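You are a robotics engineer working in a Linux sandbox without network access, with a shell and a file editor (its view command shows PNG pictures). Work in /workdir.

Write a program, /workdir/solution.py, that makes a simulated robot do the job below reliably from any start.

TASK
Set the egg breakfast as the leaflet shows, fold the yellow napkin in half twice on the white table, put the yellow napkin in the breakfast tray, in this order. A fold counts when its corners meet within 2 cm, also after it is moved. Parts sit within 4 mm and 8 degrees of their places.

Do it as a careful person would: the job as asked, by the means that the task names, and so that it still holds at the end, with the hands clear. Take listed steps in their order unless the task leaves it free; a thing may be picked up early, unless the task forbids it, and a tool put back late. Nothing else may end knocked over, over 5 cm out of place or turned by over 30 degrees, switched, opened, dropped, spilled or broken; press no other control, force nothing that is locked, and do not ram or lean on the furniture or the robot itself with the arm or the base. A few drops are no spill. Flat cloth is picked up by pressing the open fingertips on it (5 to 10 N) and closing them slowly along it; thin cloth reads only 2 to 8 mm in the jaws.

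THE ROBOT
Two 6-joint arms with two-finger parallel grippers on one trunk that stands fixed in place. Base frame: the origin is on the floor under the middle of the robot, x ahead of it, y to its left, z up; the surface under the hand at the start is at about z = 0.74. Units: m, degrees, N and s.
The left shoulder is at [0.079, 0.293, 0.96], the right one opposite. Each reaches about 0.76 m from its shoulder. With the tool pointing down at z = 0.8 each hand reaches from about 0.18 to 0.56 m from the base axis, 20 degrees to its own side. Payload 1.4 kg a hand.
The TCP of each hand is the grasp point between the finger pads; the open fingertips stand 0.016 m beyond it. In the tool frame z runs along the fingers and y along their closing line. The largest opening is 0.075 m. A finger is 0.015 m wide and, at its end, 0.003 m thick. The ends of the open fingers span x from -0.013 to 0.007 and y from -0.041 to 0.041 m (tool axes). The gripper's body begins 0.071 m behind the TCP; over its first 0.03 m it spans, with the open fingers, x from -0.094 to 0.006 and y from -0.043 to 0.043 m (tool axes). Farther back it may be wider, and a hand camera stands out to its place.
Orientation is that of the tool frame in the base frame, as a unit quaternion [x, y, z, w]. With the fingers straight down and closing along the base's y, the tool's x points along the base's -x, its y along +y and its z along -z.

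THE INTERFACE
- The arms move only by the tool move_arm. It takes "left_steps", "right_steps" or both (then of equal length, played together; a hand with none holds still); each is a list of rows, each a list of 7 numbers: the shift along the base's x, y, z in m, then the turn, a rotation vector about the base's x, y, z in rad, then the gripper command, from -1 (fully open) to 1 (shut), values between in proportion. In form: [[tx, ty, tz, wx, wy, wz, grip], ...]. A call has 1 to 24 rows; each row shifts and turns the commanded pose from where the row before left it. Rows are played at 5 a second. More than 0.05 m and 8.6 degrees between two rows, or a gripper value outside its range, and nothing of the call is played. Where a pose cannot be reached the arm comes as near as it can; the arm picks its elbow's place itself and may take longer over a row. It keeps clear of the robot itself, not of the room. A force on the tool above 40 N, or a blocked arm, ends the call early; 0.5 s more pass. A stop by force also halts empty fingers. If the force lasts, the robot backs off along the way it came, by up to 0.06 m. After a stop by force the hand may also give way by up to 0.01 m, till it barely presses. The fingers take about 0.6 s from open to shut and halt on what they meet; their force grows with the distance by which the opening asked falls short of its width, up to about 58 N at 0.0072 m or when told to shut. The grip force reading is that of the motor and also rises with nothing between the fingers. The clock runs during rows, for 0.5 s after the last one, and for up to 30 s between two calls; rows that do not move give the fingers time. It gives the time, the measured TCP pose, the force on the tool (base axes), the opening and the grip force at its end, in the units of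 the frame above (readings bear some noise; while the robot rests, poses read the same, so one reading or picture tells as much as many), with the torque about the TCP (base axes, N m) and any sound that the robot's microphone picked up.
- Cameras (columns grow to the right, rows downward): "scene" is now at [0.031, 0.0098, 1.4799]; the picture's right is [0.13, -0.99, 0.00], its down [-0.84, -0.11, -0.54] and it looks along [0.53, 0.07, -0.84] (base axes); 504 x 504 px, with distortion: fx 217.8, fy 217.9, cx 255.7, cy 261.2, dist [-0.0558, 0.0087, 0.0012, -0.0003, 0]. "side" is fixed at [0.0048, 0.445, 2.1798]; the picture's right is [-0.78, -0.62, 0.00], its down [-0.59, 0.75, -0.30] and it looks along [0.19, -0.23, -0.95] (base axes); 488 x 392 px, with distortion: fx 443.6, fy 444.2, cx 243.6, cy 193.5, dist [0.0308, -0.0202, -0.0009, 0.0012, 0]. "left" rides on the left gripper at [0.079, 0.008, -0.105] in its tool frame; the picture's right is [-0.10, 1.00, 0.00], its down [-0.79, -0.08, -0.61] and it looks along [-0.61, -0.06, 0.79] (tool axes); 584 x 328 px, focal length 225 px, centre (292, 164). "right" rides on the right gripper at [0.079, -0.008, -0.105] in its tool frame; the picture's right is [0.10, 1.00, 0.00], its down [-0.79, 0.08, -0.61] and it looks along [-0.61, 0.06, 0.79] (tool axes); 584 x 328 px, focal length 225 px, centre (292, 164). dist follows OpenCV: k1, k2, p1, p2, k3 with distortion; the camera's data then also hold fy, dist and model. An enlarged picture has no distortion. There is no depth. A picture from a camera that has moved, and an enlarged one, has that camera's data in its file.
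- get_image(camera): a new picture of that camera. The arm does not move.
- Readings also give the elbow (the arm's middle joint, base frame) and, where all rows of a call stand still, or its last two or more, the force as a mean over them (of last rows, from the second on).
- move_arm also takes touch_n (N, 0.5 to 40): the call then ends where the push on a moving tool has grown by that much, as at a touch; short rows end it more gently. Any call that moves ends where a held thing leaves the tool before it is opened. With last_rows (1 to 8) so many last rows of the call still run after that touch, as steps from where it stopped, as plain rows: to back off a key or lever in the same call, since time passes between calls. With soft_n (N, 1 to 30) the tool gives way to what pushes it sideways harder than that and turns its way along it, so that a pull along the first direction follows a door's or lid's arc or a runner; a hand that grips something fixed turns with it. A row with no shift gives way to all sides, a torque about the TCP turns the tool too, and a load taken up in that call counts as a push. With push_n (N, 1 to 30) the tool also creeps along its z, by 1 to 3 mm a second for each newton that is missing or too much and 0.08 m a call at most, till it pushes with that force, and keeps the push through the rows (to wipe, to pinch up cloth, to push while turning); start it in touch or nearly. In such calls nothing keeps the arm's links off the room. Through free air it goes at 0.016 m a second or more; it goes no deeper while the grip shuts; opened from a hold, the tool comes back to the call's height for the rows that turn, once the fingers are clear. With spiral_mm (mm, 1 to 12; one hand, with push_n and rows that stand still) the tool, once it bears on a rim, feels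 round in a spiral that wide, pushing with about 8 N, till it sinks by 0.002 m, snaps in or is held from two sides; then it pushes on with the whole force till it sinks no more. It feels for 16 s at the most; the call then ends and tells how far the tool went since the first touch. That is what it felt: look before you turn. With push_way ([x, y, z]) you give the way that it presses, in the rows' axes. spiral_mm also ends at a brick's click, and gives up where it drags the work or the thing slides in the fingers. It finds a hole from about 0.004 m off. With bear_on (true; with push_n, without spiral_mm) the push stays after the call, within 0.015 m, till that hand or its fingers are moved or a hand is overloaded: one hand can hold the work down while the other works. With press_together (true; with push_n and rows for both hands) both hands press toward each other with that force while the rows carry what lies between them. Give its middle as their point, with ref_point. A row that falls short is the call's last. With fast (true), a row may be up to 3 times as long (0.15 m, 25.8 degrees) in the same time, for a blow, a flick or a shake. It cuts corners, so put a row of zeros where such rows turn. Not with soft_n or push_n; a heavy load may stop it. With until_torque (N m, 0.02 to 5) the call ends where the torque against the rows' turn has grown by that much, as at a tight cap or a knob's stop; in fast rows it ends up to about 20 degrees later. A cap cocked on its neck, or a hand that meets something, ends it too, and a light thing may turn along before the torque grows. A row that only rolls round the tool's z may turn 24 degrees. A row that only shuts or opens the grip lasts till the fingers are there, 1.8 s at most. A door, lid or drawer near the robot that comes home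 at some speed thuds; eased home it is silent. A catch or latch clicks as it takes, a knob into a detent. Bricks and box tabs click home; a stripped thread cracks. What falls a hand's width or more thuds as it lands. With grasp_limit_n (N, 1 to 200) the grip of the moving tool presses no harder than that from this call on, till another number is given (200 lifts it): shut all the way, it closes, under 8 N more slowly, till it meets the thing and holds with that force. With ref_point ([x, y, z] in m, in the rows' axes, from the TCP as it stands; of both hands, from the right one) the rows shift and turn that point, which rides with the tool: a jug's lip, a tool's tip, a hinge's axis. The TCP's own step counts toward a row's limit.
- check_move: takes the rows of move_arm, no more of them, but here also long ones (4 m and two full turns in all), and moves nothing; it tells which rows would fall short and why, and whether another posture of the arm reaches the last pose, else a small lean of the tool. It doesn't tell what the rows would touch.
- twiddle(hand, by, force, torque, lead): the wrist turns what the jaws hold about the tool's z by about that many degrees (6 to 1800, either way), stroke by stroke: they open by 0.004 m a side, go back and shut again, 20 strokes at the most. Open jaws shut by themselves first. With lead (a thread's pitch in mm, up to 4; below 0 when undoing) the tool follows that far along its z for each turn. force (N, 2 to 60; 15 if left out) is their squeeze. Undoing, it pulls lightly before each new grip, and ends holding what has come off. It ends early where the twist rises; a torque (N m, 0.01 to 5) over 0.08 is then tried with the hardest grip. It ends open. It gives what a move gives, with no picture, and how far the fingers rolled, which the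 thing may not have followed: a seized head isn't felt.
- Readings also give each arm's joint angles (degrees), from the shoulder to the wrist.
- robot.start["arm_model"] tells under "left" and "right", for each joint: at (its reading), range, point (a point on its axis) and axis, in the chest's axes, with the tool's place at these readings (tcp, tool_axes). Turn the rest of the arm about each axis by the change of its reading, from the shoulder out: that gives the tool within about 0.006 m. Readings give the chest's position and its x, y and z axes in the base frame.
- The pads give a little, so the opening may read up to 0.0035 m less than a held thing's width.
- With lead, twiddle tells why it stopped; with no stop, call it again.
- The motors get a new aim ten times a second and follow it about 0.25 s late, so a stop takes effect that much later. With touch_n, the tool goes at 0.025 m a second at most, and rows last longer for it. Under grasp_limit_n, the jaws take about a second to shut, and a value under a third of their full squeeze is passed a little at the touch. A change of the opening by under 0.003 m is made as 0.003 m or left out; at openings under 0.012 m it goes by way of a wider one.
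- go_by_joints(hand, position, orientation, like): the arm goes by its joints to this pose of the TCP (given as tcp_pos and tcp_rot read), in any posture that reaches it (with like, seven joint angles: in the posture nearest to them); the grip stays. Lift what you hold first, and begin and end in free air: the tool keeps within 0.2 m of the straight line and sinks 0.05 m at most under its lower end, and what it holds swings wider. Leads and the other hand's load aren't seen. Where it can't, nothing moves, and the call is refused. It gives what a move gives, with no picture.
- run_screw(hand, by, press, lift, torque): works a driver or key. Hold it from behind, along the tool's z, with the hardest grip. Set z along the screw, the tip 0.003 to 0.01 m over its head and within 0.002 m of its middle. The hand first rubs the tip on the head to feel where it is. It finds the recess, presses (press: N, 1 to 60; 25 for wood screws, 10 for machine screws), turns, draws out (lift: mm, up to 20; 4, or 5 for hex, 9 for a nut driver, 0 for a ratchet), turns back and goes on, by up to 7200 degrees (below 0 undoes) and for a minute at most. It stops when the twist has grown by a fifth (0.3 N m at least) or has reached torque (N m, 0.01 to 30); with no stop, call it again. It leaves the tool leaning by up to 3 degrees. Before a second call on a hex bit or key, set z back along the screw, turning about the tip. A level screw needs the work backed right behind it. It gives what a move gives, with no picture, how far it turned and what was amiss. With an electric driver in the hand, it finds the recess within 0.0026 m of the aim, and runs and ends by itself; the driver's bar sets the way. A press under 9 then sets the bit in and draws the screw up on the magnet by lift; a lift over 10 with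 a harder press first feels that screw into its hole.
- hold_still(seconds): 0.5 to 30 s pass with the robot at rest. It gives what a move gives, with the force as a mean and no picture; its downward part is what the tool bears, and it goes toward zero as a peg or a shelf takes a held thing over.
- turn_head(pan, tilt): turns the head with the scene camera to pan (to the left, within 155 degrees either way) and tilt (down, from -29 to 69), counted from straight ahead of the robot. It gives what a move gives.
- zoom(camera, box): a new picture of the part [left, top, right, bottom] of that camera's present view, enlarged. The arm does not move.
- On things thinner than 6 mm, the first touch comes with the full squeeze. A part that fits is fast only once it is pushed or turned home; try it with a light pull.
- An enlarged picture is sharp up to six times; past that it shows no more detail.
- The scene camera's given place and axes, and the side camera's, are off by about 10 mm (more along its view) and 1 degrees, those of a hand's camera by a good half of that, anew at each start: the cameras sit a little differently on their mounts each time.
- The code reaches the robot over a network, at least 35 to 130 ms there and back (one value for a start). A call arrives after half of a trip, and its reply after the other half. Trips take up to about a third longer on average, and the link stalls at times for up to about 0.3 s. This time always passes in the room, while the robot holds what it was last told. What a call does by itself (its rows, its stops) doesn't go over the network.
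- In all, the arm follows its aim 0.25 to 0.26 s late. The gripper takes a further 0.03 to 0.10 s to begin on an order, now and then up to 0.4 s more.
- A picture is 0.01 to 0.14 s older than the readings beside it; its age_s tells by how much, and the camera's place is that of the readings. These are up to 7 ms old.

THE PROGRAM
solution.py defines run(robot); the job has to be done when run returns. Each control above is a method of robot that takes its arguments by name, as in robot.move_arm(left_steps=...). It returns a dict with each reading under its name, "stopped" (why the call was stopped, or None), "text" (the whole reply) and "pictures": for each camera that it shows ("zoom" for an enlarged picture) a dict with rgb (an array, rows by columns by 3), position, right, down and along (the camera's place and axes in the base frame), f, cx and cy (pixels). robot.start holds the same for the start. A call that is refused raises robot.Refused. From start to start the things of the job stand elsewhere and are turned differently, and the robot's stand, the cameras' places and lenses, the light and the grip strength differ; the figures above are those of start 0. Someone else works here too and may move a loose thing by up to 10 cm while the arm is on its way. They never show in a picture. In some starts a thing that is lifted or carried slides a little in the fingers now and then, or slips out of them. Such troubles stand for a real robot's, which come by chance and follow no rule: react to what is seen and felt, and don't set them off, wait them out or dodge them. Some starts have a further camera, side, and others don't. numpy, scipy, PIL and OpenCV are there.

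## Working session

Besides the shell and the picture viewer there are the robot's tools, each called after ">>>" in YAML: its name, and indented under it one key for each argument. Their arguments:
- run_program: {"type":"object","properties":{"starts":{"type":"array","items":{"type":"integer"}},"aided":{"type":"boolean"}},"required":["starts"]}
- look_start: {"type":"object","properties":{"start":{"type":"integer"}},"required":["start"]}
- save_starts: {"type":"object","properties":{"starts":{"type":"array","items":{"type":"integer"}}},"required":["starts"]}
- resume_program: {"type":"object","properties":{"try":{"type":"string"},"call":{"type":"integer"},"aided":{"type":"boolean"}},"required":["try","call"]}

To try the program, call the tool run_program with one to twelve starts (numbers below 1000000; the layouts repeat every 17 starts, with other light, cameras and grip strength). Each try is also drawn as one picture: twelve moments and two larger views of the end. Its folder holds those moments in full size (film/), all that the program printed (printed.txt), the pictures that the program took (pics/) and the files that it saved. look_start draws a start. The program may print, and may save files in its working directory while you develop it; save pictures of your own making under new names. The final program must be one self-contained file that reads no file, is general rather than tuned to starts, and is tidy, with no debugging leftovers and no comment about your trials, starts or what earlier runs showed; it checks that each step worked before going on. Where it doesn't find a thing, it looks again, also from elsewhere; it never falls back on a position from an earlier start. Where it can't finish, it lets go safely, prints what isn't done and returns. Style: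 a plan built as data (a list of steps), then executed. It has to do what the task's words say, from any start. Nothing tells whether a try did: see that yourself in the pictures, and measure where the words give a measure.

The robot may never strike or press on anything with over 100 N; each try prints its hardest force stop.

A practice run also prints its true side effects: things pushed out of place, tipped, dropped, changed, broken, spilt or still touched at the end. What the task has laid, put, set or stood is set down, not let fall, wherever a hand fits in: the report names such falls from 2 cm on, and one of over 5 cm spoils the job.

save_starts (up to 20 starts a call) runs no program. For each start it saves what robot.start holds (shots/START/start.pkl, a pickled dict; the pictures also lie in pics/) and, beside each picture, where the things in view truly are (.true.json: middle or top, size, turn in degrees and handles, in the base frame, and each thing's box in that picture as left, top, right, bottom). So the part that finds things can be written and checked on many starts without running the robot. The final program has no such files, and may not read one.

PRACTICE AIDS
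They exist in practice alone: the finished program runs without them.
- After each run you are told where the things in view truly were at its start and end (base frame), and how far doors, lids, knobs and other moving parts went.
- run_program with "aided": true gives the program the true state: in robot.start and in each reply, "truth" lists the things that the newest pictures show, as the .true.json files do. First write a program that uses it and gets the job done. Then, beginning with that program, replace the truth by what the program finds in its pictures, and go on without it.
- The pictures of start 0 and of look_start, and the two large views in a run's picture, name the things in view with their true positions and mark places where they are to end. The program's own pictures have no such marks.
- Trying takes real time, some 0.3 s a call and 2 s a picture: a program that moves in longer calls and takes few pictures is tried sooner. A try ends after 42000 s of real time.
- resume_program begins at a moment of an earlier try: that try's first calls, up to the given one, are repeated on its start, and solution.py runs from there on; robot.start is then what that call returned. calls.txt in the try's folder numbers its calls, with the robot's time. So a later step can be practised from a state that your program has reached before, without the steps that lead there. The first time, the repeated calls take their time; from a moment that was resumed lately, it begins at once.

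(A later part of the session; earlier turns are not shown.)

```bash
cd /workdir && ls src && wc -l src/p*.py && cat src/p9c_folder.py
```

```text
dev.py
e1.py
e10.py
e11.py
e12.py
e13.py
e14.py
e15.py
e16.py
e17.py
e18.py
e19.py
e2.py
e20.py
e21.py
e22.py
e23.py
e24.py
e3.py
e4.py
e5.py
e6.py
e7.py
e8.py
e9.py
exp_base.py
kin.py
off.py
p1_math.py
p2_vision.py
p3_shapes.py
p4_robot.py
p5_belief.py
p6_find.py
p7_cell.py
p8_parts.py
p9a_napkin_sight.py
p9b_hands.py
p9c_folder.py
vis0.py
x_cloth.py
x_cone.py
x_f2.py
x_f3.py
x_face.py
x_flap.py
x_fold.py
x_parts.py
x_spy.py
x_two.py
   142 src/p1_math.py
   267 src/p2_vision.py
   302 src/p3_shapes.py
   274 src/p4_robot.py
   128 src/p5_belief.py
    71 src/p6_find.py
   133 src/p7_cell.py
   513 src/p8_parts.py
    80 src/p9a_napkin_sight.py
   171 src/p9b_hands.py
   528 src/p9c_folder.py
  2609 total


# ---------------------------------------------------------------- folding the napkin

def swerve(levers, paths):
    """How far the flat napkin turns as a fingertip draws it along each of some paths.

    Points are complex numbers, and the levers run from the napkin's middle to the fingertip.
    """
    turns, gyration = 0, 0.135
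    for step in np.diff(paths, axis=0):
        turns = turns + (np.conj(levers * np.exp(1j * turns)) * step).imag / (gyration ** 2 + np.abs(levers) ** 2)
    return turns


def complex_of(point):
    return point[0] + 1j * point[1]


class Bite:
    """How a corner is drawn over the table's left edge and gripped there (mm).

    These are the cloth's thickness, how far the corner juts out, and how far from the near hem the fingers take it.
    The drawing finger, which points that far below level (degrees), presses `ahead` of the near hem and `inward` along it.
    """

    def __init__(self, thickness, overhang, tail, ahead, inward, pitch=32, gain=1.0):
        self.thickness, self.overhang, self.tail = thickness * MM, overhang * MM, tail * MM
        self.ahead, self.inward, self.pitch, self.gain = ahead * MM, inward * MM, pitch, gain

    def spot(self, corner, along):
        return on_table(corner + self.ahead * np.cross(along, Z) - self.inward * along, self.thickness)


SHEET, STRIP, PACKET = Bite(2, 25, 21, 60, 52, gain=1.07), Bite(4, 26, 26, 55, 50), Bite(8, 34, 12, 48, 48, pitch=40)


class Folder:
    """Folds the napkin and lays it in the tray.

    Cloth is taken by its faces: the left hand grips what has been drawn over the table's left edge, and the right hand
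    grips the hem that the left hand has raised.  Corners are counted anticlockwise from the far right one.
    """
    SAIL = unit([0.145, 0.11, 0.275])

    def __init__(self, cell):
        self.cell, self.body, self.belief, self.hands = cell, cell.body, cell.belief, Hands(cell)
        self.left, self.right = self.body.arms
        self.width, self.length, self.yaw = 0.0, 0.0, 90 * DEG

    # ---- seeing

    def outline(self, arm=None, height=MM, around=None):
        """The napkin as a hand or, with no arm, the head sees it; the head looks to the left of the tray by default."""
        if arm:
            return Outline(self.belief.look(arm, around), self.cell.whites[arm.side], height)
        y = self.belief.tray[1, 3]
        picture = self.belief.look(None, box(0.18, 0.75, y + 0.08, y + 0.62) if around is None else around)
        for arm in self.body.arms:
            for centre, radius in zip(*arm.spheres(arm.pose, arm.gap)):
                picture.block(np.tile(centre, (3, 1)), radius * picture.scale(centre))
        return Outline(picture, self.cell.whites['scene'], height)

    def survey(self, height=MM, yaw=0.0):
        """The napkin's outline and corners, seen with the arms out of the way, and with the head turned if need be."""
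        self.cell.park(*self.body.arms)
        for pan in (None, 25, 0):
            if pan is not None:
                self.body.turn_head(pan, 57)
            with suppress(Trouble):
                outline = self.outline(None, height, None if pan is None else box(0.18, 0.8, -0.3, 0.65))
                return outline, outline.square(yaw)
        raise Trouble('the napkin is not to be seen')

    def measure(self):
        """The corners of the flat napkin, of which the tray may hide the first."""
        corners = self.survey()[1]
        corners[0] = corners[1] + corners[3] - corners[2]
        width, length = map(norm, sides(corners))
        if abs(norm(corners[2] - corners[0]) - norm(corners[3] - corners[1])) > 0.06 or min(width, length) < 0.3:
            raise Trouble('the napkin does not lie flat')
        self.width, self.length = max(self.width, width), max(self.length, length)
        return corners

    def strip(self):
        return self.folded(self.width, self.length / 2, 2 * MM)

    def packet(self):
        return self.folded(self.width / 2, self.length / 2, 3 * MM, self.yaw)

    def folded(self, width, length, height, yaw=0.0):
        """The corners of the napkin, which should have been folded to about this size."""
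        corners = self.survey(height, yaw)[1]
        if np.abs(np.linalg.norm(sides(corners), axis=1) - [width, length]).max() > 0.045:
            raise Trouble('the fold has not come out square')
        return corners

    def corner(self, arm, near, ways, reach, height=2 * MM):
        """A corner on the table as a hand or the head sees it, or where it is expected if it is hidden."""
        with suppress(Trouble):
            return on_table(self.outline(arm, height).corner(near, ways, reach))
        return near

    def jutting(self, near, along, bite):
        """The corner by the table's edge as if it didn't droop, seen from the left hand straight above the edge."""
        arm, edge = self.left, self.cell.left
        above = on_table(near) + np.array([36 - 90 * max(along[0], 0), -14, 57]) * MM
        self.cell.travel({arm: self.hands.posture(arm, above, slanted(-47, 40), (15, 25, 10))}, {arm: 0})
        outline = self.outline(arm, bite.thickness / 2)
        (x, y), close = outline.points[:, :2].T, outline.around(near, 0.07)
        hem = outline.outermost(close & (np.abs(y - min(edge, near[1]) + 13 * MM) < 9 * MM), np.cross(Z, along))
        tip = outline.outermost(close & (np.abs(x - hem[0] - 0.02) < 0.02), Y)
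        return on_table(hem + along * (tip[1] + 0.08 * max(tip[1] - edge, 0) - hem[1]) / along[1])

    def holds(self, arm):
        return 0.3 * MM < arm.gap < 14 * MM

    def insist(self, *arms):
        if not all(map(self.holds, arms)):
            raise Trouble('the napkin has slipped out')

    # ---- moving it over the table

    def free(self):
        """Draws the napkin out from under the tray if that stands on it, while the right hand lifts the tray's rim."""
        for _ in range(3):
            corners = self.measure()
            hem = corners[0] + np.linspace(0, 1, 30)[:, None] * (corners[3] - corners[0])
            gap = (np.abs(apply(inv(self.belief.tray), hem)[:, :2]) - TRAY.HALF).max(1).min()
            if gap > 3 * MM:
                return
            rim, spot = self.lift_rim(), on_table(corners.mean(0) + 0.11 * Y, SHEET.thickness)
            try:
                self.haul([spot, spot + (18 * MM - gap) * Y])
            finally:
                self.lower_rim(rim)
            self.cell.find_tray()
        raise Trouble('the tray stands on the napkin')

    def lift_rim(self):
        """Tips the tray a little by its left wall.  Returns the tool's pose for setting it down."""
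        arm, tray, opening = self.right, self.belief.tray, 35 * MM
        out = tray[:3, 0] * np.sign(tray[1, 0])
        ahead = np.cross(out, Z)
        rim = tray[:3, 3] + (TRAY.HALF[0] - TRAY.WALL / 2) * out - 0.01 * ahead + 11 * MM * Z
        T = self.hands.posture(arm, rim, pointing(heading(ahead), 20 * DEG), (5, 40, 2), [0.06 * Z], opening=opening, room=2 * MM)
        self.cell.travel({arm: shifted(T, 0.06 * Z)}, {arm: opening})
        self.body.move({arm: arm.line(shifted(T, 0.025 * Z), 0.07)}, rest=1)
        self.body.settle({arm: arm.target}, MM, 2)
        self.body.move({arm: arm.line(T, 0.05)}, rest=1)
        self.body.grip(arm, 0, 4)
        self.body.grip(arm, 0, 2)
        if abs(arm.gap - TRAY.WALL) < 6 * MM:
            tipped = nudge(np.r_[0, 0, 0, 3.6 * DEG * ahead], tray[:3, 3] - TRAY.HALF[0] * out) @ T
            self.body.move({arm: arm.line(tipped, 0.04)}, rest=2, free=False, pushes=[2 * Z])
        return T

    def lower_rim(self, T):
        arm = self.right
        self.body.move({arm: arm.line(T, 0.04)}, rest=1, free=False)
        self.body.grip(arm, 35 * MM, 3)
        self.body.move({arm: arm.line(shifted(T, 0.06 * Z), 0.07)}, free=False)
        self.cell.park(*self.body.arms)

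    def haul(self, points):
        wish = pointing(heading(points[len(points) // 2] - self.left.base))
        self.hands.drag(self.left, points, wish, (25, 15, 60), 7)

    @property
    def nearest(self):
        """How near to the robot the left hand can grip at the table's edge."""
        return 0.345 if self.cell.left < 0.388 else 0.325

    def bring(self):
        """Draws the flat napkin to where both hands can take its near hem.  Returns its corners."""
        for attempt in range(4):
            corners = self.measure()
            spot = complex_of(SHEET.spot(corners[2], unit(sides(corners)[0])))
            path = spot + np.linspace(0, 1j, 12) * (self.cell.left + SHEET.overhang - corners[2, 1]) / SHEET.gain
            later = path[-1] + (complex_of(corners.T) - spot) * np.exp(1j * swerve(spot - complex_of(corners.mean(0)), path))
            misses = [(self.nearest - later[2].real) / (6 * MM), (0.316 - later[3].real) / (6 * MM), (later[2].real - 0.38) / 0.02,
                      abs(np.angle(later[1] - later[2]) + 3 * DEG) / (7 * DEG)]
            course = self.course(corners)
            if max(misses) < 1 + 0.8 * attempt or norm(course[-1] - course[0]) < 8 * MM:
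                return corners
            self.haul(course)
        raise Trouble('the napkin cannot be brought within reach')

    def course(self, corners):
        """The fingertip's way that brings the flat napkin beside the table's edge, and turns it square as it trails."""
        corner, left, far = map(complex_of, (corners[2], *sides(corners)))
        u, v, bulge = (grid.ravel() for grid in np.meshgrid(*[np.linspace(0.1, 0.9, 12)] * 2, np.linspace(-0.16, 0.16, 5)))
        spots, levers = corner - u * left + v * far, (0.5 - u) * left + (v - 0.5) * far
        goal = np.clip(corner.real, self.nearest, 0.36) + 1j * (self.cell.left - 0.02)
        shares, turns = np.linspace(0, 1, 25)[:, None], 4 * DEG - np.angle(far)
        for _ in range(2):
            ways = goal + (spots - corner) * np.exp(1j * turns) - spots
            paths = spots + shares * ways * (1 + 4j * bulge * (1 - shares))
            turns = swerve(levers, paths)
        lacks = [np.abs(turns + np.angle(far) - 4 * DEG) / (4 * DEG), np.abs(bulge) / 0.12,
                 (paths.imag.max(0) - self.cell.left + 0.023) / 0.002, (max(self.cell.near + 0.03, 0.265) - paths.real.min(0)) / 0.005,
                 (0.07 - (np.conj(levers) * ways).real / np.abs(ways)) / 0.05,
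                 (np.abs(paths - complex_of(self.left.base)).max(0) - 0.5) / 0.04]
        best = paths[::4, (np.maximum(lacks, 0) ** 2).sum(0).argmin()]
        return [np.array([point.real, point.imag, TABLE + SHEET.thickness]) for point in best]

    # ---- taking it at the table's edge

    def by_edge(self, x):
        """Gives the open left hand's pose at the table's edge, for a height of the lower fingertip and a share of the way out."""
        point, out = np.array([x, self.cell.left + 9 * MM, TABLE + 6 * MM]), np.array([-0.03, 0.05, 0])
        R = self.hands.posture(self.left, point, slanted(-47, 27), (15, 25, 10), [out - 0.015 * Z, out + 0.06 * Z], opening=OPEN)[:3, :3]
        return lambda height, share=0.0: opened(held_at(on_table(point + share * out, height), R, END), OPEN)

    def reach_under(self, at, height):
        """Brings the open left hand down beside the table, and near to its edge."""
        arm = self.left
        self.cell.travel({arm: at(0.03, 1)}, {arm: OPEN})
        self.body.move(through({arm: [arm.target, at(height, 1), at(height, 0.4)]}, 0.08), rest=1)
        self.body.settle({arm: arm.target}, 2 * MM, 1)

    def find_edges(self):
        """Sees where the table ends beside the napkin, and has the left hand feel exactly where that is."""
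        outline, corners = self.survey()
        start, white = on_table(corners[2] + 0.02 * X - 0.02 * Y), self.cell.whites['scene']
        self.cell.left = table_edge(outline.picture, white, start, Y, 0.35 * X)
        self.cell.near = -table_edge(outline.picture, white, start, -X, -0.35 * Y)
        self.cell.backdrop.pose[0, 3] = max(self.cell.backdrop.pose[0, 3], corners[:, 0].max() + 0.02)
        arm, at = self.left, self.by_edge(self.nearest + 0.035)
        self.reach_under(at, -0.02)
        spot = self.hands.touch(arm, at(-0.02), Y, self.cell.left, 3, 8 * MM)
        felt = apply(arm.pose, spot)[1]
        self.cell.left = np.clip(self.cell.left, felt - 15 * MM, felt + 5 * MM)
        self.belief.feel(arm, spot, Y, self.cell.left)
        self.body.move(through({arm: [arm.pose, at(-0.02, 1), at(0.03, 1)]}, 0.08), free=False)

    def present(self, corner, along, bite):
        """Draws the cloth until a corner juts over the table's edge, and returns where that corner is.

        The near hem runs `along` to the corner.
        """
        for attempt in range(5):
            lack = self.cell.left + bite.overhang - corner[1]
            if abs(lack) > (4 + attempt) * MM:
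                spot = bite.spot(corner, along)
                points = [spot, spot + lack / bite.gain * Y]
                corner = corner + bite.gain * self.hands.drag(self.left, points, slanted(-48, bite.pitch), (15, 25, 10), 4.5)
            elif attempt:
                return corner
            corner = self.jutting(corner, along, bite)
        raise Trouble("the napkin cannot be drawn over the table's edge")

    def grip(self, corner, bite):
        """Raises the lower finger under the jutting cloth, and shuts the upper one on it.  Tells whether that holds it."""
        arm, at, low = self.left, self.by_edge(corner[0] + bite.tail), -bite.overhang - 8 * MM
        self.reach_under(at, low)
        for gap in np.array([5, 10, 15]) * MM:
            under = against(at(low), OPEN, Y, self.cell.left + gap)
            up = shifted(under, (6 * MM - low) * Z)
            self.body.move({arm: arm.line(under, 0.05) + [under] + arm.line(up, 0.05, under)}, rest=1, free=False)
            if up[2, 3] - arm.pose[2, 3] < 14 * MM:
                openings, shut = np.linspace(OPEN, 0, 7), opened(shifted(up, 2 * MM * Z), -OPEN)
                self.body.move({arm: [opened(shut, opening) for opening in openings[1:]]}, {arm: openings}, rest=3, free=False)
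                if self.holds(arm):
                    return True
                break
        self.body.grip(arm, 0.05, 2)
        self.hands.draw({arm: [0.03 * Y, 0.045 * Y + 0.08 * Z]})
< truncated lines 332-335 >
..."Takes the cloth with the left hand by the third of the corners that `find` gives.  Returns where they all lay then."""
        for _ in range(3):
            corners = on_table(find())
            with suppress(Trouble):
                corner = self.present(corners[2], unit(corners[2] - corners[3]), bite)
                if self.grip(corner, bite):
                    return corners + corner - corners[2]
        raise Trouble('the napkin cannot be gripped')

    # ---- the first fold

    def fold_once(self):
        """Hangs the napkin from its near corners, lays its free half out towards the robot, and brings the held half back on it."""
        corner, other = self.take(self.bring, SHEET)[2:]
        other = self.corner(None, other, (-X, -Y), 0.08)
        along, hold = unit(corner - other), flat(fingertips(self.left.pose) - corner)
        insets, tail = {self.left: -hold @ along}, hold @ np.cross(along, Z)
        self.raise_hem(other, insets[self.left])
        insets[self.right] = self.straddle(other)
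        Drape(self, insets, tail).fold()

    def raise_hem(self, corner, inset):
        """Lifts the left hand until the near hem rises steeply from its other corner."""
        arm, start = self.left, fingertips(self.left.pose)
        way = corner + (max(self.width, self.length) - inset) * self.SAIL - start
        self.hands.glide([{arm: (start + [across, across, up] * way, slanted(-48, 27 + 28 * up), (15, 20, 25))}
                          for across, up in ((0.06, 0.25), (0.4, 0.7), (1, 1))], 0.09, rest=2)
        self.insist(arm)

    def straddle(self, corner):
        """Grips the rising hem with the right hand, and returns about how far from its corner."""
        arm, opening, wish = self.right, 0.07, slanted(heading(self.SAIL) / DEG + 3, 36, 0)
        for up in np.array([42, 58, 74]) * MM:
            self.cell.park(arm)
            corner = self.corner(None, corner, (level(-140 * DEG),), 0.06)
            point = corner + np.array([8.2, 29.5, 33]) * MM + (up - 45 * MM) * self.SAIL + 13 * MM * wish[:, 2]
            T = self.hands.posture(arm, point, wish, (10, 10, 8), [-0.05 * wish[:, 2]], opening=opening)
            before = shifted(T, -0.05 * T[:3, 2])
            with suppress(Trouble):
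                self.cell.travel({arm: before}, {arm: opening})
                self.body.settle({arm: before}, 1.5 * MM, 2)
                self.body.move({arm: arm.line(T, 0.05)}, rest=1, free=False)
                self.body.play({arm: [arm.aim] * 6}, {arm: [0.05, 0.03, 0.015, 0]}, grasp_limit_n=200)
                if self.holds(arm):
                    return up - 5 * MM
                self.body.grip(arm, opening, 2)
                self.body.move({arm: arm.line(before, 0.06)}, free=False)
        raise Trouble("the napkin's second corner cannot be gripped")

    # ---- the second fold

    def fold_again(self):
        """Turns the strip's left end over, and lays it on the right end."""
        arm, spot = self.left, on_table(self.strip()[3] + 0.045 * X + 0.03 * Y, STRIP.thickness)

        def wish(ahead, turned):
            return rot((36 + 109 * turned) * DEG * ahead) @ slanted(-45, 0), (15, 20, 25)

        touched, q = self.hands.probe(arm, spot, *wish(X, 1))
        corner, other = self.take(self.strip, STRIP)[2:]
        other = self.corner(None, other, (-X, -Y), 0.06)
        along, start = unit(corner - other), on_table(fingertips(arm.pose))
        ahead = np.cross(along, Z)
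        hold = (start - corner) @ ahead * ahead - (start - corner) @ along * along
        span = norm(other + hold - start)
        self.belief.feel(arm, touched, Z, spot[2], q)

        def key(back, height, turned):
            return {arm: (other + hold + 4 * MM * ahead + (back - 4 * MM) * along + height * Z, *wish(ahead, turned))}

        def sight(reach):
            return self.corner(arm, other, (-ahead, -along), reach, 3 * MM)

        other = other + 2 * MM * ahead - 5 * MM * along
        way = [key(0.97 * span, 0.04, 0.1), key(0.78 * span, 0.112, 0.3), key(0.48 * span, 0.172, 0.55)]
        for _ in range(2):
            self.hands.glide(way + [key(0.089, 0.156, 0.68), key(0.052, 0.121, 0.8)], 0.085, rest=1)
            self.insist(arm)
            other = sight(0.04)
            self.hands.glide([key(0.022, 0.073, 0.95)], 0.07, rest=1)
            other = sight(0.035)
            self.hands.glide([key(0.006, 0.04, 1)], 0.06, rest=1)
            before, other = other, sight(0.03)
            if norm(other - before) < 7 * MM:
                break
            other = other + (other - before) / 2
            way = [key(0.03, 0.08, 0.95), key(0.06, 0.125, 0.8)]
        self.hands.glide([key(0.001, 0.026, 1), key(0, 0.016, 1)], 0.04, rest=1)
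        out = unit(-along - 0.35 * ahead)
        self.body.play({arm: [arm.aim] * 3}, {arm: [12 * MM]})
        self.hands.draw({arm: [0.01 * out + 0.004 * Z, 0.036 * out + 0.006 * Z, 0.045 * out + 0.06 * Z]})
        self.smooth(on_table(self.packet()[2], PACKET.thickness / 2), unit(ahead + along))

    def smooth(self, tip, inward):
        """Strokes the layers at a corner flat, from within."""
        arm = self.left
        T = self.hands.posture(arm, tip + 0.016 * inward, pointing(heading(tip - arm.base)), (12, 12, 60), [0.05 * inward + 0.06 * Z])
        self.cell.travel({arm: shifted(T, 0.05 * inward + 0.06 * Z)}, {arm: 0})
        self.body.move(through({arm: [arm.target, shifted(T, 0.045 * inward + 0.02 * Z), shifted(T, 0.007 * Z)]}, 0.06), free=False)
        self.hands.touch(arm, T, Z, tip[2], 3)
        self.body.move({arm: arm.line(shifted(arm.pose, 0.06 * Z), 0.06, arm.pose)}, free=False)

    # ---- into the tray

    def turn_packet(self):
        """Turns the packet until its loose corners point over the table's edge.  Returns its corners, those third."""
        goal = -20 * DEG
        for attempt in range(4):
            corners = self.packet()
            lack = goal - heading(corners[0] - corners[2]) - 45 * DEG
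            if abs(lack) < (15 + 5 * attempt) * DEG:
                return corners
            middle, lever = on_table(corners.mean(0), PACKET.thickness), unit(corners[2] - corners[0])
            self.hands.wheel(self.left, middle + 0.055 * lever, middle - 0.082 * lever, lack)
            self.yaw = goal
        raise Trouble('the folded napkin cannot be turned')

    def put_in_tray(self):
        """Lifts the packet by its four loose corners, and lays it on the tray's bed from the opposite corner on."""
        corners, arm, tray = self.take(self.turn_packet, PACKET), self.left, self.belief.tray
        start, way, diagonal = fingertips(arm.target), unit(corners[0] - corners[2]), np.hypot(self.width, self.length) / 2
        hang, skew = diagonal - (start - corners[2]) @ way, wrap(heading(arm.target[:3, 2]) - heading(way)) / DEG
        across = level(wrap(4 * heading(tray[:3, 0])) / 4 - 45 * DEG)
        far = apply(tray, TRAY.BED) + (diagonal / 2 - 0.004) * across

        def key(point, way, pitch=45):
            return {arm: (point, rot(heading(way) * Z) @ rot(pitch * DEG * Y) @ slanted(skew, 0), (40, 12, 15))}

        def over(back, height, pitch=45):
            return key(far - back * across + height * Z, across, pitch)

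        self.hands.glide([key(start + out * way + up * Z, way, pitch) for out, up, pitch in
                          ((0.005, 0.04, 32), (0.04, 0.125, 42), (0.1, hang + 0.005, 45), (0.12, hang + 0.05, 45))], 0.09, rest=2)
        self.insist(arm)
        back = next((back for back in np.arange(0.004, 0.07, 0.005) if arm.margin(held_at(
            far - back * across + (hang + 0.03) * Z, slanted(heading(far - arm.base) / DEG, 12), END)) > 6 * DEG), 0.07)
        halfway = on_table((start + 0.12 * way + far - back * across) / 2, hang + 0.055)
        self.hands.glide([key(halfway, way + across), over(back, hang + 0.03)], 0.12, rest=3)
        self.hands.glide([over(back, hang - 0.005), over(max(back + 0.025, 0.042), hang - 0.035), over(0.107, hang - 0.095),
                          over(hang - 0.049, 0.07, 38), over(hang - 0.012, 0.04, 31), over(hang, 0.026, 28)], 0.06, rest=1)
        self.insist(arm)
        self.body.move({arm: [opened(arm.target, opening * MM) for opening in (4, 8, 8)]}, {arm: [18 * MM]}, free=False)
        self.hands.draw({arm: [-0.012 * across + 0.006 * Z, -0.03 * across + 0.016 * Z, -0.04 * across + 0.07 * Z]})
        self.smooth(far - (diagonal - 4 * MM) * across + PACKET.thickness / 2 * Z, across)

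    def check_tray(self):
        """Looks whether the folded napkin lies within the tray's bed."""
        self.cell.park(*self.body.arms)
        tray = self.belief.tray
        outline = self.outline(None, 0.015, apply(tray, box(-0.17, 0.17, -0.22, 0.15, 0, 0.02)))
        if np.abs(apply(inv(tray), outline.points) - TRAY.BED)[:, :2].max() > TRAY.HALF[0] + 0.015:
            raise Trouble('the napkin does not lie within the tray')

    def let_go(self):
        """Lowers what the hands still hold to the table, lets go of it and clears the hands away."""
        arms = [arm for arm in self.body.arms if arm.opening == 0 and self.holds(arm)]
        with suppress(Trouble):
            if arms:
                self.hands.draw({arm: [min(0, TABLE + 0.03 - fingertips(arm.target)[2]) * Z] for arm in arms})
                self.hands.open(arms, 0.03)
                self.hands.draw({arm: [0.06 * Z - 0.04 * arm.target[:3, 2]] for arm in arms})
        self.cell.park(*self.body.arms)


class Drape:
    """The first fold, from when both hands hold the near hem, each some way in from its corner.

    Places count from the middle of the lane's near end: `ahead` along it, and `left` across it.
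    """

    def __init__(self, folder, insets, tail):
        self.folder, self.hands, self.insets = folder, folder.hands, insets
        self.arms = left, right = folder.body.arms
        self.tails = {left: tail + 9 * MM, right: 22 * MM}
        edge, tray = folder.cell.left, apply(folder.belief.tray, TRAY.HALF[0] * np.array([X, -X]))[:, 1].max()
        self.yaw, self.back = (4 * DEG, 0.045) if edge > 0.448 else (0.0, 0.065)
        self.ahead, self.left = level(self.yaw), level(self.yaw + np.pi / 2)
        middle = np.array([0.365, np.clip(tray + folder.width / 2 + 0.02, edge - 0.208, edge - 0.19), TABLE])
        self.corners = {arm: middle + arm.sign * folder.width / 2 * self.left for arm in self.arms}
        self.hem = unit(fingertips(left.target) - fingertips(right.target))
        self.skew = np.arcsin(self.hem @ right.target[:3, 2]) / DEG + 4

    def key(self, ahead, height, pitches, landing=False):
        """Both hands that far ahead of the lower corners and above them, and pitched down by so many degrees.

        For the landing it is the corners that they hold which count.
        """
        left, right = self.arms
        wishes = {left: (rot(pitches[0] * DEG * Y) @ slanted(-48, 27), (15, 20, 25)),
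                  right: (rot(pitches[1] * DEG * Y) @ slanted(self.skew, 0), (45, 6, 20))}
        return {arm: (self.corners[arm] + (ahead + landing * self.tails[arm]) * self.ahead + height * Z
                      - arm.sign * (self.insets[arm] - (1 + 3.5 * landing) * MM) * self.left, rot(self.yaw * Z) @ wish, leeway)
                for arm, (wish, leeway) in wishes.items()}

    def hang(self, height):
        """Lifts the napkin clear of the table, keeping the hem just slack."""
        left, right = self.arms
        top = self.key(-self.back, height, (36, 25))
        starts, ends = (np.array(points) for points in ([fingertips(arm.target) for arm in self.arms], [top[arm][0] for arm in self.arms]))
        keys = []
        for share, up in ((0.12, 0.16), (0.35, 0.42), (0.6, 0.68), (0.82, 0.88)):
            hem = rot(share * between(self.hem, self.left)) @ self.hem
            middle = starts.mean(0) + [share * up, share, up] * (ends - starts).mean(0)
            half = ((1 - share) * norm(starts[0] - starts[1]) + share * norm(ends[0] - ends[1]) - 6 * MM) / 2
            ahead = unit(np.cross(hem, Z))
            frame = np.c_[ahead, hem, np.cross(ahead, hem)] @ rot((90 - 65 * share) * DEG * Y)
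            keys.append({left: (middle + half * hem, blend(left.target, pose(rotation=top[left][1]), share)[:3, :3], top[left][2]),
                         right: (middle - half * hem, frame @ slanted(self.skew, 0), top[right][2])})
        self.hands.glide(keys + [top], 0.11, rest=3)
        self.folder.insist(*self.arms)

    def see_inset(self, arm):
        """Sees how far the hanging napkin sticks out beside the fingers, on their camera's side."""
        with suppress(Trouble):
            x, y, _ = self.folder.outline(arm).in_tool(arm.pose, 12 * MM).T
            seen = x[(np.abs(y - 2 * MM) < 0.01) & (x < 0.1)].max(initial=0) - 6 * MM
            self.insets[arm] = np.clip(seen, self.insets[arm] - 0.012, self.insets[arm] + 0.012)

    def see_hem(self):
        """Sees where the lower corners have come to lie.  The right arm may hide its own."""
        left, right = self.arms
        with suppress(Trouble):
            outline = self.folder.outline(None, 2 * MM)
            self.corners[left] = on_table(outline.corner(self.corners[left], (-self.ahead, self.left), 0.07))
            self.corners[right] = on_table(outline.hem_end(self.corners[left], -self.folder.width * self.left, -self.ahead))
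            self.corners[right] = on_table(outline.corner(self.corners[right], (-self.ahead, -self.left), 0.04))

    def sight(self, reach):
        """Has each hand see the corner under it."""
        for arm in self.arms:
            self.corners[arm] = self.folder.corner(arm, self.corners[arm], (-self.ahead, arm.sign * self.left), reach, 3 * MM)

    def fold(self):
        (left, right), key, glide = self.arms, self.key, self.hands.glide
        hang = self.folder.length - 0.02
        self.hang(hang + 0.02)
        self.see_inset(right)
        glide([key(0.01 - self.back, hang - 0.005, (36, 25)), key(0.085 - self.back, hang - 0.04, (40, 25)),
               key(0.125, hang - 0.075, (40, 20)), key(0.165, 0.22, (40, 18))], 0.08)
        self.see_hem()
        glide([key(self.folder.length / 2 + 0.01, 0.177, (40, 15))], 0.07)
        self.see_hem()
        glide([key(0.135, 0.167, (36, 15)), key(0.072, 0.115, (25, 20)), key(0.043, 0.07, (14, 26))], 0.07, rest=1)
        self.folder.insist(*self.arms)
        self.sight(0.04)
        glide([key(0.006, 0.043, (4, 28), True)], 0.05, rest=1)
        self.sight(0.02)
        glide([key(0, 0.024, (0, 28), True), key(0, 0.015, (0, 28), True)], 0.04, rest=1)
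        self.release()

    def release(self):
        """Draws the fingers out from the corners."""
        left, right = self.arms
        for arm, up in ((right, 0.011), (left, 0.008)):
            self.hands.open([arm], 18 * MM)
            out = -unit(flat(arm.target[:3, 2]))
            self.hands.draw({arm: [0.034 * out + up * Z, 0.042 * out + 0.06 * Z]})
```

```bash
cd /workdir && cat src/p9a*.py src/p9b*.py
```

```text
# ---------------------------------------------------------------- seeing the napkin and the table's edges

class Outline:
    """The napkin's silhouette in a picture, laid on the level plane at some height over the table.

    Its points are `open` where nothing borders on them that might hide more of the napkin.
    """

    def __init__(self, picture, white, height):
        mask = (is_yellow(picture.channels - white) & (picture.blocked == 0)).astype(np.uint8)
        mask = cv2.morphologyEx(mask, cv2.MORPH_OPEN, np.ones((2, 2)))
        mask = cv2.morphologyEx(mask, cv2.MORPH_CLOSE, np.ones((9, 9)))
        contours = cv2.findContours(mask, cv2.RETR_EXTERNAL, cv2.CHAIN_APPROX_NONE)[0]
        least = 150 + 0.05 * max(map(cv2.contourArea, contours), default=0)
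        contours = [contour[:, 0] for contour in contours if cv2.contourArea(contour) > least]
        if not contours:
            raise Trouble('the napkin is not to be seen')
        self.picture, self.pixels = picture, np.vstack(contours) - 0.5
        self.points = picture.onto(self.pixels, TABLE + height)
        self.open = picture.shows(self.pixels[:, None] + 4 * np.array([[1, 0], [0, 1], [-1, 0], [0, -1]]), 0).all(1)

    def around(self, point, reach):
        return np.linalg.norm(self.points[:, :2] - point[:2], axis=1) < reach

    def outermost(self, among, way):
        """The point, among some, that lies farthest in a direction."""
        index = np.where(among, self.points @ way, -np.inf).argmax()
        if not (among & self.open)[index]:
            raise Trouble("the napkin's hem is not to be seen")
        return self.points[index]

    def corner(self, near, ways, reach):
        """The corner that bounds all layers in two directions, within reach of where it is expected."""
        tip = self.outermost(self.around(near, reach), sum(ways))
        offsets = self.points[self.around(tip, 14 * MM)] - tip
        if (offsets @ sum(ways)).max() > 0:
            raise Trouble("the napkin's corner is not where it should be")
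        return tip + sum((offsets @ way).max() * way for way in ways)

    def hem_end(self, corner, way, outward):
        """Where the hem ends that runs from a corner about that way, judged by as much of it as is seen."""
        points, along = [corner], unit(way)
        for share in np.arange(0.3, 1, 0.08):
            offsets = self.points - corner - share * way
            with suppress(Trouble):
                points.append(self.outermost((np.abs(offsets @ along) < 6 * MM) & (np.abs(offsets @ outward) < 0.06 * share + 0.01), outward))
        offsets = np.array(points[-5:]) - corner
        return corner + way + outward * (np.polyval(np.polyfit(offsets @ along, offsets @ outward, 1), norm(way)) if len(points) > 2 else 0)

    def square(self, yaw=0.0):
        """The corners of a rectangular outline, anticlockwise from the one on the far right when facing about yaw."""
        (x, y), _, angle = cv2.minAreaRect(self.points[:, :2].astype(np.float32))
        yaw += wrap(4 * (angle * DEG - yaw)) / 4
        ways = [level(yaw + k * np.pi / 2) for k in range(-1, 4)]
        return np.array([self.corner(np.array([x, y]), pair, 1.0) for pair in zip(ways, ways[1:])])

    def in_tool(self, T, depth):
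        """The outline in the frame of a tool at T, laid on the plane that lies so far along the fingers."""
        eye = apply(inv(T), self.picture.eye)
        rays = np.c_[(self.pixels - self.picture.centre) / self.picture.f, np.ones(len(self.pixels))]
        rays = rays @ (inv(T) @ self.picture.pose)[:3, :3].T
        return eye + rays * (depth - eye[2]) / rays[:, 2:]


def sides(corners):
    """The ways along a rectangle's near hem to the left and along its left hem away from the robot, at full length."""
    return (corners[1] + corners[2] - corners[0] - corners[3]) / 2, (corners[0] + corners[1] - corners[2] - corners[3]) / 2


def table_edge(picture, white, start, way, along):
    """How far along `way` the white table ends, looking from the line that runs `along` from a point on it."""
    steps = np.arange(-0.02, 0.25, 0.5 * MM)
    points = lattice(start + np.linspace(0, 1, 80)[:, None] * along, steps[:, None] * way)
    pixels = picture.project(points).reshape(80, -1, 2)
    tint = cv2.GaussianBlur(sample(picture.channels, pixels) - white, (0, 0), 2)
    drop = (tint[:, :-8, 0] - tint[:, 8:, 0]) * picture.shows(pixels[:, 8:]) * (tint[:, :-8, 1] < 0.3) * (tint[:, 8:, 1] < 0.4)
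    drop = np.clip(drop, -0.4, 0.4).mean(0)
    begin = np.argmax(drop >= min(0.12, drop.max()))
    return float(start @ way + steps[4 + begin + drop[begin:begin + 16].argmax()])


# ---------------------------------------------------------------- moves for handling cloth

END = np.array([1, 0, 16]) * MM
END_CORNERS = np.array([[6, 0, 16], [-5, 0, 16], [-13, 0, 8]]) * MM


def flat(v):
    return np.asarray(v) * [1, 1, 0]


def on_table(point, height=0.0):
    return flat(point) + (TABLE + height) * Z


def fingertips(T):
    return apply(T, END)


def slanted(yaw, pitch, roll=-90):
    """A tool rotation that points to a heading and that far below level, by default with one finger over the other (degrees)."""
    return pointing(yaw * DEG, (90 - pitch) * DEG) @ rot(roll * DEG * Z)


def opened(T, opening):
    """The pose in which the lower finger stays where it is at T when the shut hand opens."""
    return shifted(T, np.sign(T[2, 1]) * T[:3, 1] * opening / 2)


def leading(T, gap, normal):
    """The fingertips' corner that first meets a face with this normal; at an upright face, that of the lower finger."""
    corners = lattice(END_CORNERS, np.outer([gap / 2, gap / 2 + 3 * MM, -gap / 2, -gap / 2 - 3 * MM], Y))
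    if normal[2] == 0:
        corners = corners[apply(T, corners)[:, 2] < fingertips(T)[2]]
    return corners[(apply(T, corners) @ normal).argmin()]


def against(T, gap, normal, offset):
    """The pose, shifted along the normal, in which the fingertips just meet the plane with that normal and offset."""
    return shifted(T, (offset - apply(T, leading(T, gap, normal)) @ normal) * normal)


def through(keys, speed):
    """For each arm a path that eases its fingertips through its key poses, in step with the other's."""
    tips = {arm: [T @ pose(END) for T in poses] for arm, poses in keys.items()}
    lengths = np.max([[max(norm((B - A)[:3, 3]), 0.14 * norm(rotvec(B @ inv(A)))) for A, B in zip(poses, poses[1:])]
                      for poses in tips.values()], axis=0)
    marks = np.r_[0, np.cumsum(lengths + 1e-6)]
    places = np.interp(eased(marks[-1], speed) * marks[-1], marks, np.arange(len(marks))) * (1 - 1e-9)
    return {arm: [blend(poses[int(u)], poses[int(u) + 1], u % 1) @ pose(-END) for u in places] for arm, poses in tips.items()}


class Hands:
    """Moves of the fingertips, in which the wrists give way as far as reach and room demand."""
    TURNS = np.array([v for v in lattice(*(np.outer([0, 1, -1], axis) for axis in (X, Y, Z))) if 0 < np.abs(v).sum() < 3])

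    def __init__(self, cell):
        self.cell, self.body = cell, cell.body

    def crowding(self, arm, T, opening=4 * MM, others=(), room=8 * MM):
        """The cost of a pose for coming near the joints' limits, the robot's body, the things or the other arm."""
        lacks = [(7 * DEG - arm.margin(T)) / (1.5 * DEG), (12 * MM - arm.guard(T)) / (3 * MM),
                 (room - self.cell.clearance(arm, T, opening, touching=True)) / (2 * MM),
                 (35 * MM - self.cell.apart({**dict(others), arm: T}, opening)) / (8 * MM)]
        return (np.maximum(lacks, 0) ** 2).sum()

    def posture(self, arm, point, wish, leeway=(15, 15, 15), also=(), start=None, **needs):
        """The pose with the fingertips at a point that keeps nearest to a wished rotation.

        The leeway is in degrees about the tool's axes.  The pose has to be possible `also` when shifted by some offsets.
        """
        def cost(x):
            T = held_at(point, wish @ rot(x), END)
            return ((x / np.radians(leeway)) ** 2).sum() + sum(self.crowding(arm, shifted(T, by), **needs) for by in (0, *also))

        starts = [np.zeros(3)] + ([] if start is None else [rotvec(wish.T @ start[:3, :3])])
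        best, x = min(((cost(x), x) for x in starts), key=first)
        turns, step = unit(self.TURNS), 12 * DEG
        while step > DEG and best > 0:
            for k, turn in enumerate(turns):
                value = cost(x + step * turn)
                if value < best - 1e-3:
                    best, x, turns = value, x + step * turn, np.roll(turns, -k, 0)
                    break
            else:
                step /= 2
        return held_at(point, wish @ rot(x), END)

    def glide(self, keys, speed, rest=0, opening=4 * MM):
        """Takes fingertips through keys, each of which gives some arms a point, a wished rotation and its leeway."""
        poses = {arm: [arm.target] for arm in keys[0]}
        for key in keys:
            for arm, wanted in key.items():
                latest = {other: path[-1] for other, path in poses.items()}
                poses[arm].append(self.posture(arm, *wanted, start=latest[arm], others=latest, opening=opening))
        if self.body.move(through(poses, speed), rest=rest, free=False)['stopped']:
            raise Trouble('a hand has met something')

    def draw(self, ways, speed=0.05):
        """Takes each of some hands through offsets from where it is, without turning it."""
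        keys = [{arm: (fingertips(arm.target) + by, arm.target[:3, :3]) for arm, by in zip(ways, offsets)}
                for offsets in zip(*ways.values())]
        self.glide(keys, speed, opening=max(arm.opening for arm in ways))

    def open(self, arms, opening):
        """Opens hands by raising the upper finger."""
        self.body.move({arm: [opened(arm.target, share * opening) for share in (0.5, 1, 1)] for arm in arms},
                       {arm: [opening] for arm in arms}, free=False)

    def touch(self, arm, T, normal, offset, force=5, margin=0.0):
        """Feels, near the pose T and from a margin before it, for a face of the table.  Returns the tool's spot that meets it."""
        T, push, share = against(T, arm.opening, normal, offset), -force * normal, 0
        for depth in np.arange(MM - margin, 20 * MM, 8 * MM):
            path = arm.line(shifted(T, -depth * normal), 0.035)
            shares = [share] * len(path) + ([1, 1] if share else [0.33, 0.66, 1, 1, 1])
            self.body.move({arm: path}, rest=len(shares) - len(path), free=False, pushes=np.outer(shares, push))
            unhindered, share = arm.true(arm.goal + arm.give(arm.goal, push), arm.errors), 1
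            if (fingertips(arm.pose) - fingertips(unhindered)) @ normal > 4.5 * MM:
                return leading(arm.pose, arm.opening, normal)
        raise Trouble('the table is not to be felt')

    def probe(self, arm, point, wish, leeway):
        """Feels for the top at a point, in about the wished posture.  Returns the tool's spot and the motor angles at the touch."""
        T = self.posture(arm, point, wish, leeway, [0.07 * Z], room=14 * MM)
        self.cell.travel({arm: shifted(T, 0.07 * Z)}, {arm: 0})
        self.body.move({arm: arm.line(shifted(T, 0.03 * Z), 0.07)}, rest=1)
        touched = self.touch(arm, T, Z, point[2], 4, 12 * MM), arm.q
        self.body.move({arm: arm.line(shifted(T, 0.07 * Z), 0.07, arm.pose)}, free=False)
        return touched

    def stroke(self, arm, keys, force):
        """Presses the shut fingertips on cloth and slides them through key poses.  Returns how far they have gone."""
        height, low = fingertips(keys[0])[2], shifted(keys[0], 0.025 * Z)
        self.cell.travel({arm: shifted(low, 0.04 * Z)}, {arm: 0})
        self.body.move({arm: arm.line(low, 0.07)}, rest=1)
        self.body.settle({arm: low}, 1.5 * MM, 2)
        self.cell.belief.feel(arm, self.touch(arm, keys[0], Z, height), Z, height)
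        start = fingertips(arm.pose)
        path = [against(shifted(T, start - fingertips(keys[0])), 0, Z, height) for T in through({arm: keys}, 0.06)[arm]]
        steps = flat(np.diff([start, *map(fingertips, path)], axis=0))
        pushes = force * (0.25 * steps / np.maximum(np.linalg.norm(steps, axis=1, keepdims=True), MM) - Z)
        self.body.move({arm: path}, rest=2, free=False, pushes=pushes)
        end = fingertips(arm.pose)
        top = self.posture(arm, end + 0.055 * Z, keys[-1][:3, :3])
        self.body.move({arm: [held_at(end + 0.055 * share * Z, blend(keys[-1], top, share ** 2)[:3, :3], END)
                              for share in (0.02, 0.08, 0.2, 0.45, 0.8, 1)]}, free=False)
        return flat(end - start)

    def drag(self, arm, points, wish, leeway, force):
        """Draws cloth along with the shut fingers, through points on its top.  Returns how far they have gone."""
        needs = dict(also=[0.06 * Z + 0.012 * unit(flat(points[-1] - arm.base))], room=12 * MM)
        start = self.posture(arm, points[0], wish, leeway, **needs)
        end = self.posture(arm, points[-1], start[:3, :3], **needs)
        start = self.posture(arm, points[0], end[:3, :3], **needs)
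        points = [*points[:-1], points[-1] + 2 * MM * unit(points[-1] - points[-2])]
        keys = [held_at(point, blend(start, end, k / (len(points) - 1))[:3, :3], END) for k, point in enumerate(points)]
        return self.stroke(arm, keys, force)

    def wheel(self, arm, point, pivot, angle):
        """Turns cloth about a pivot, with the shut fingers pressed on a point of its top and turning along."""
        shares, options = np.linspace(0, 1, 7), []
        points = [np.minimum(pivot + rot(share * angle * Z) @ (point - pivot), [2, self.cell.left - 0.03, 2]) for share in shares]
        for swing in (0, 15, -15, 30):
            middle = heading(points[3] - arm.base) + swing * DEG
            keys = [self.posture(arm, point, pointing(middle + (share - 0.5) * angle), (8, 25, 1), [0.05 * Z], room=12 * MM)
                    for point, share in zip(points, shares)]
            options.append((sum(self.crowding(arm, T, room=12 * MM) + 3 * (1 + T[2, 2]) for T in keys), keys))
            if options[-1][0] < 2:
                break
        self.stroke(arm, min(options, key=first)[1], 4.5)
```

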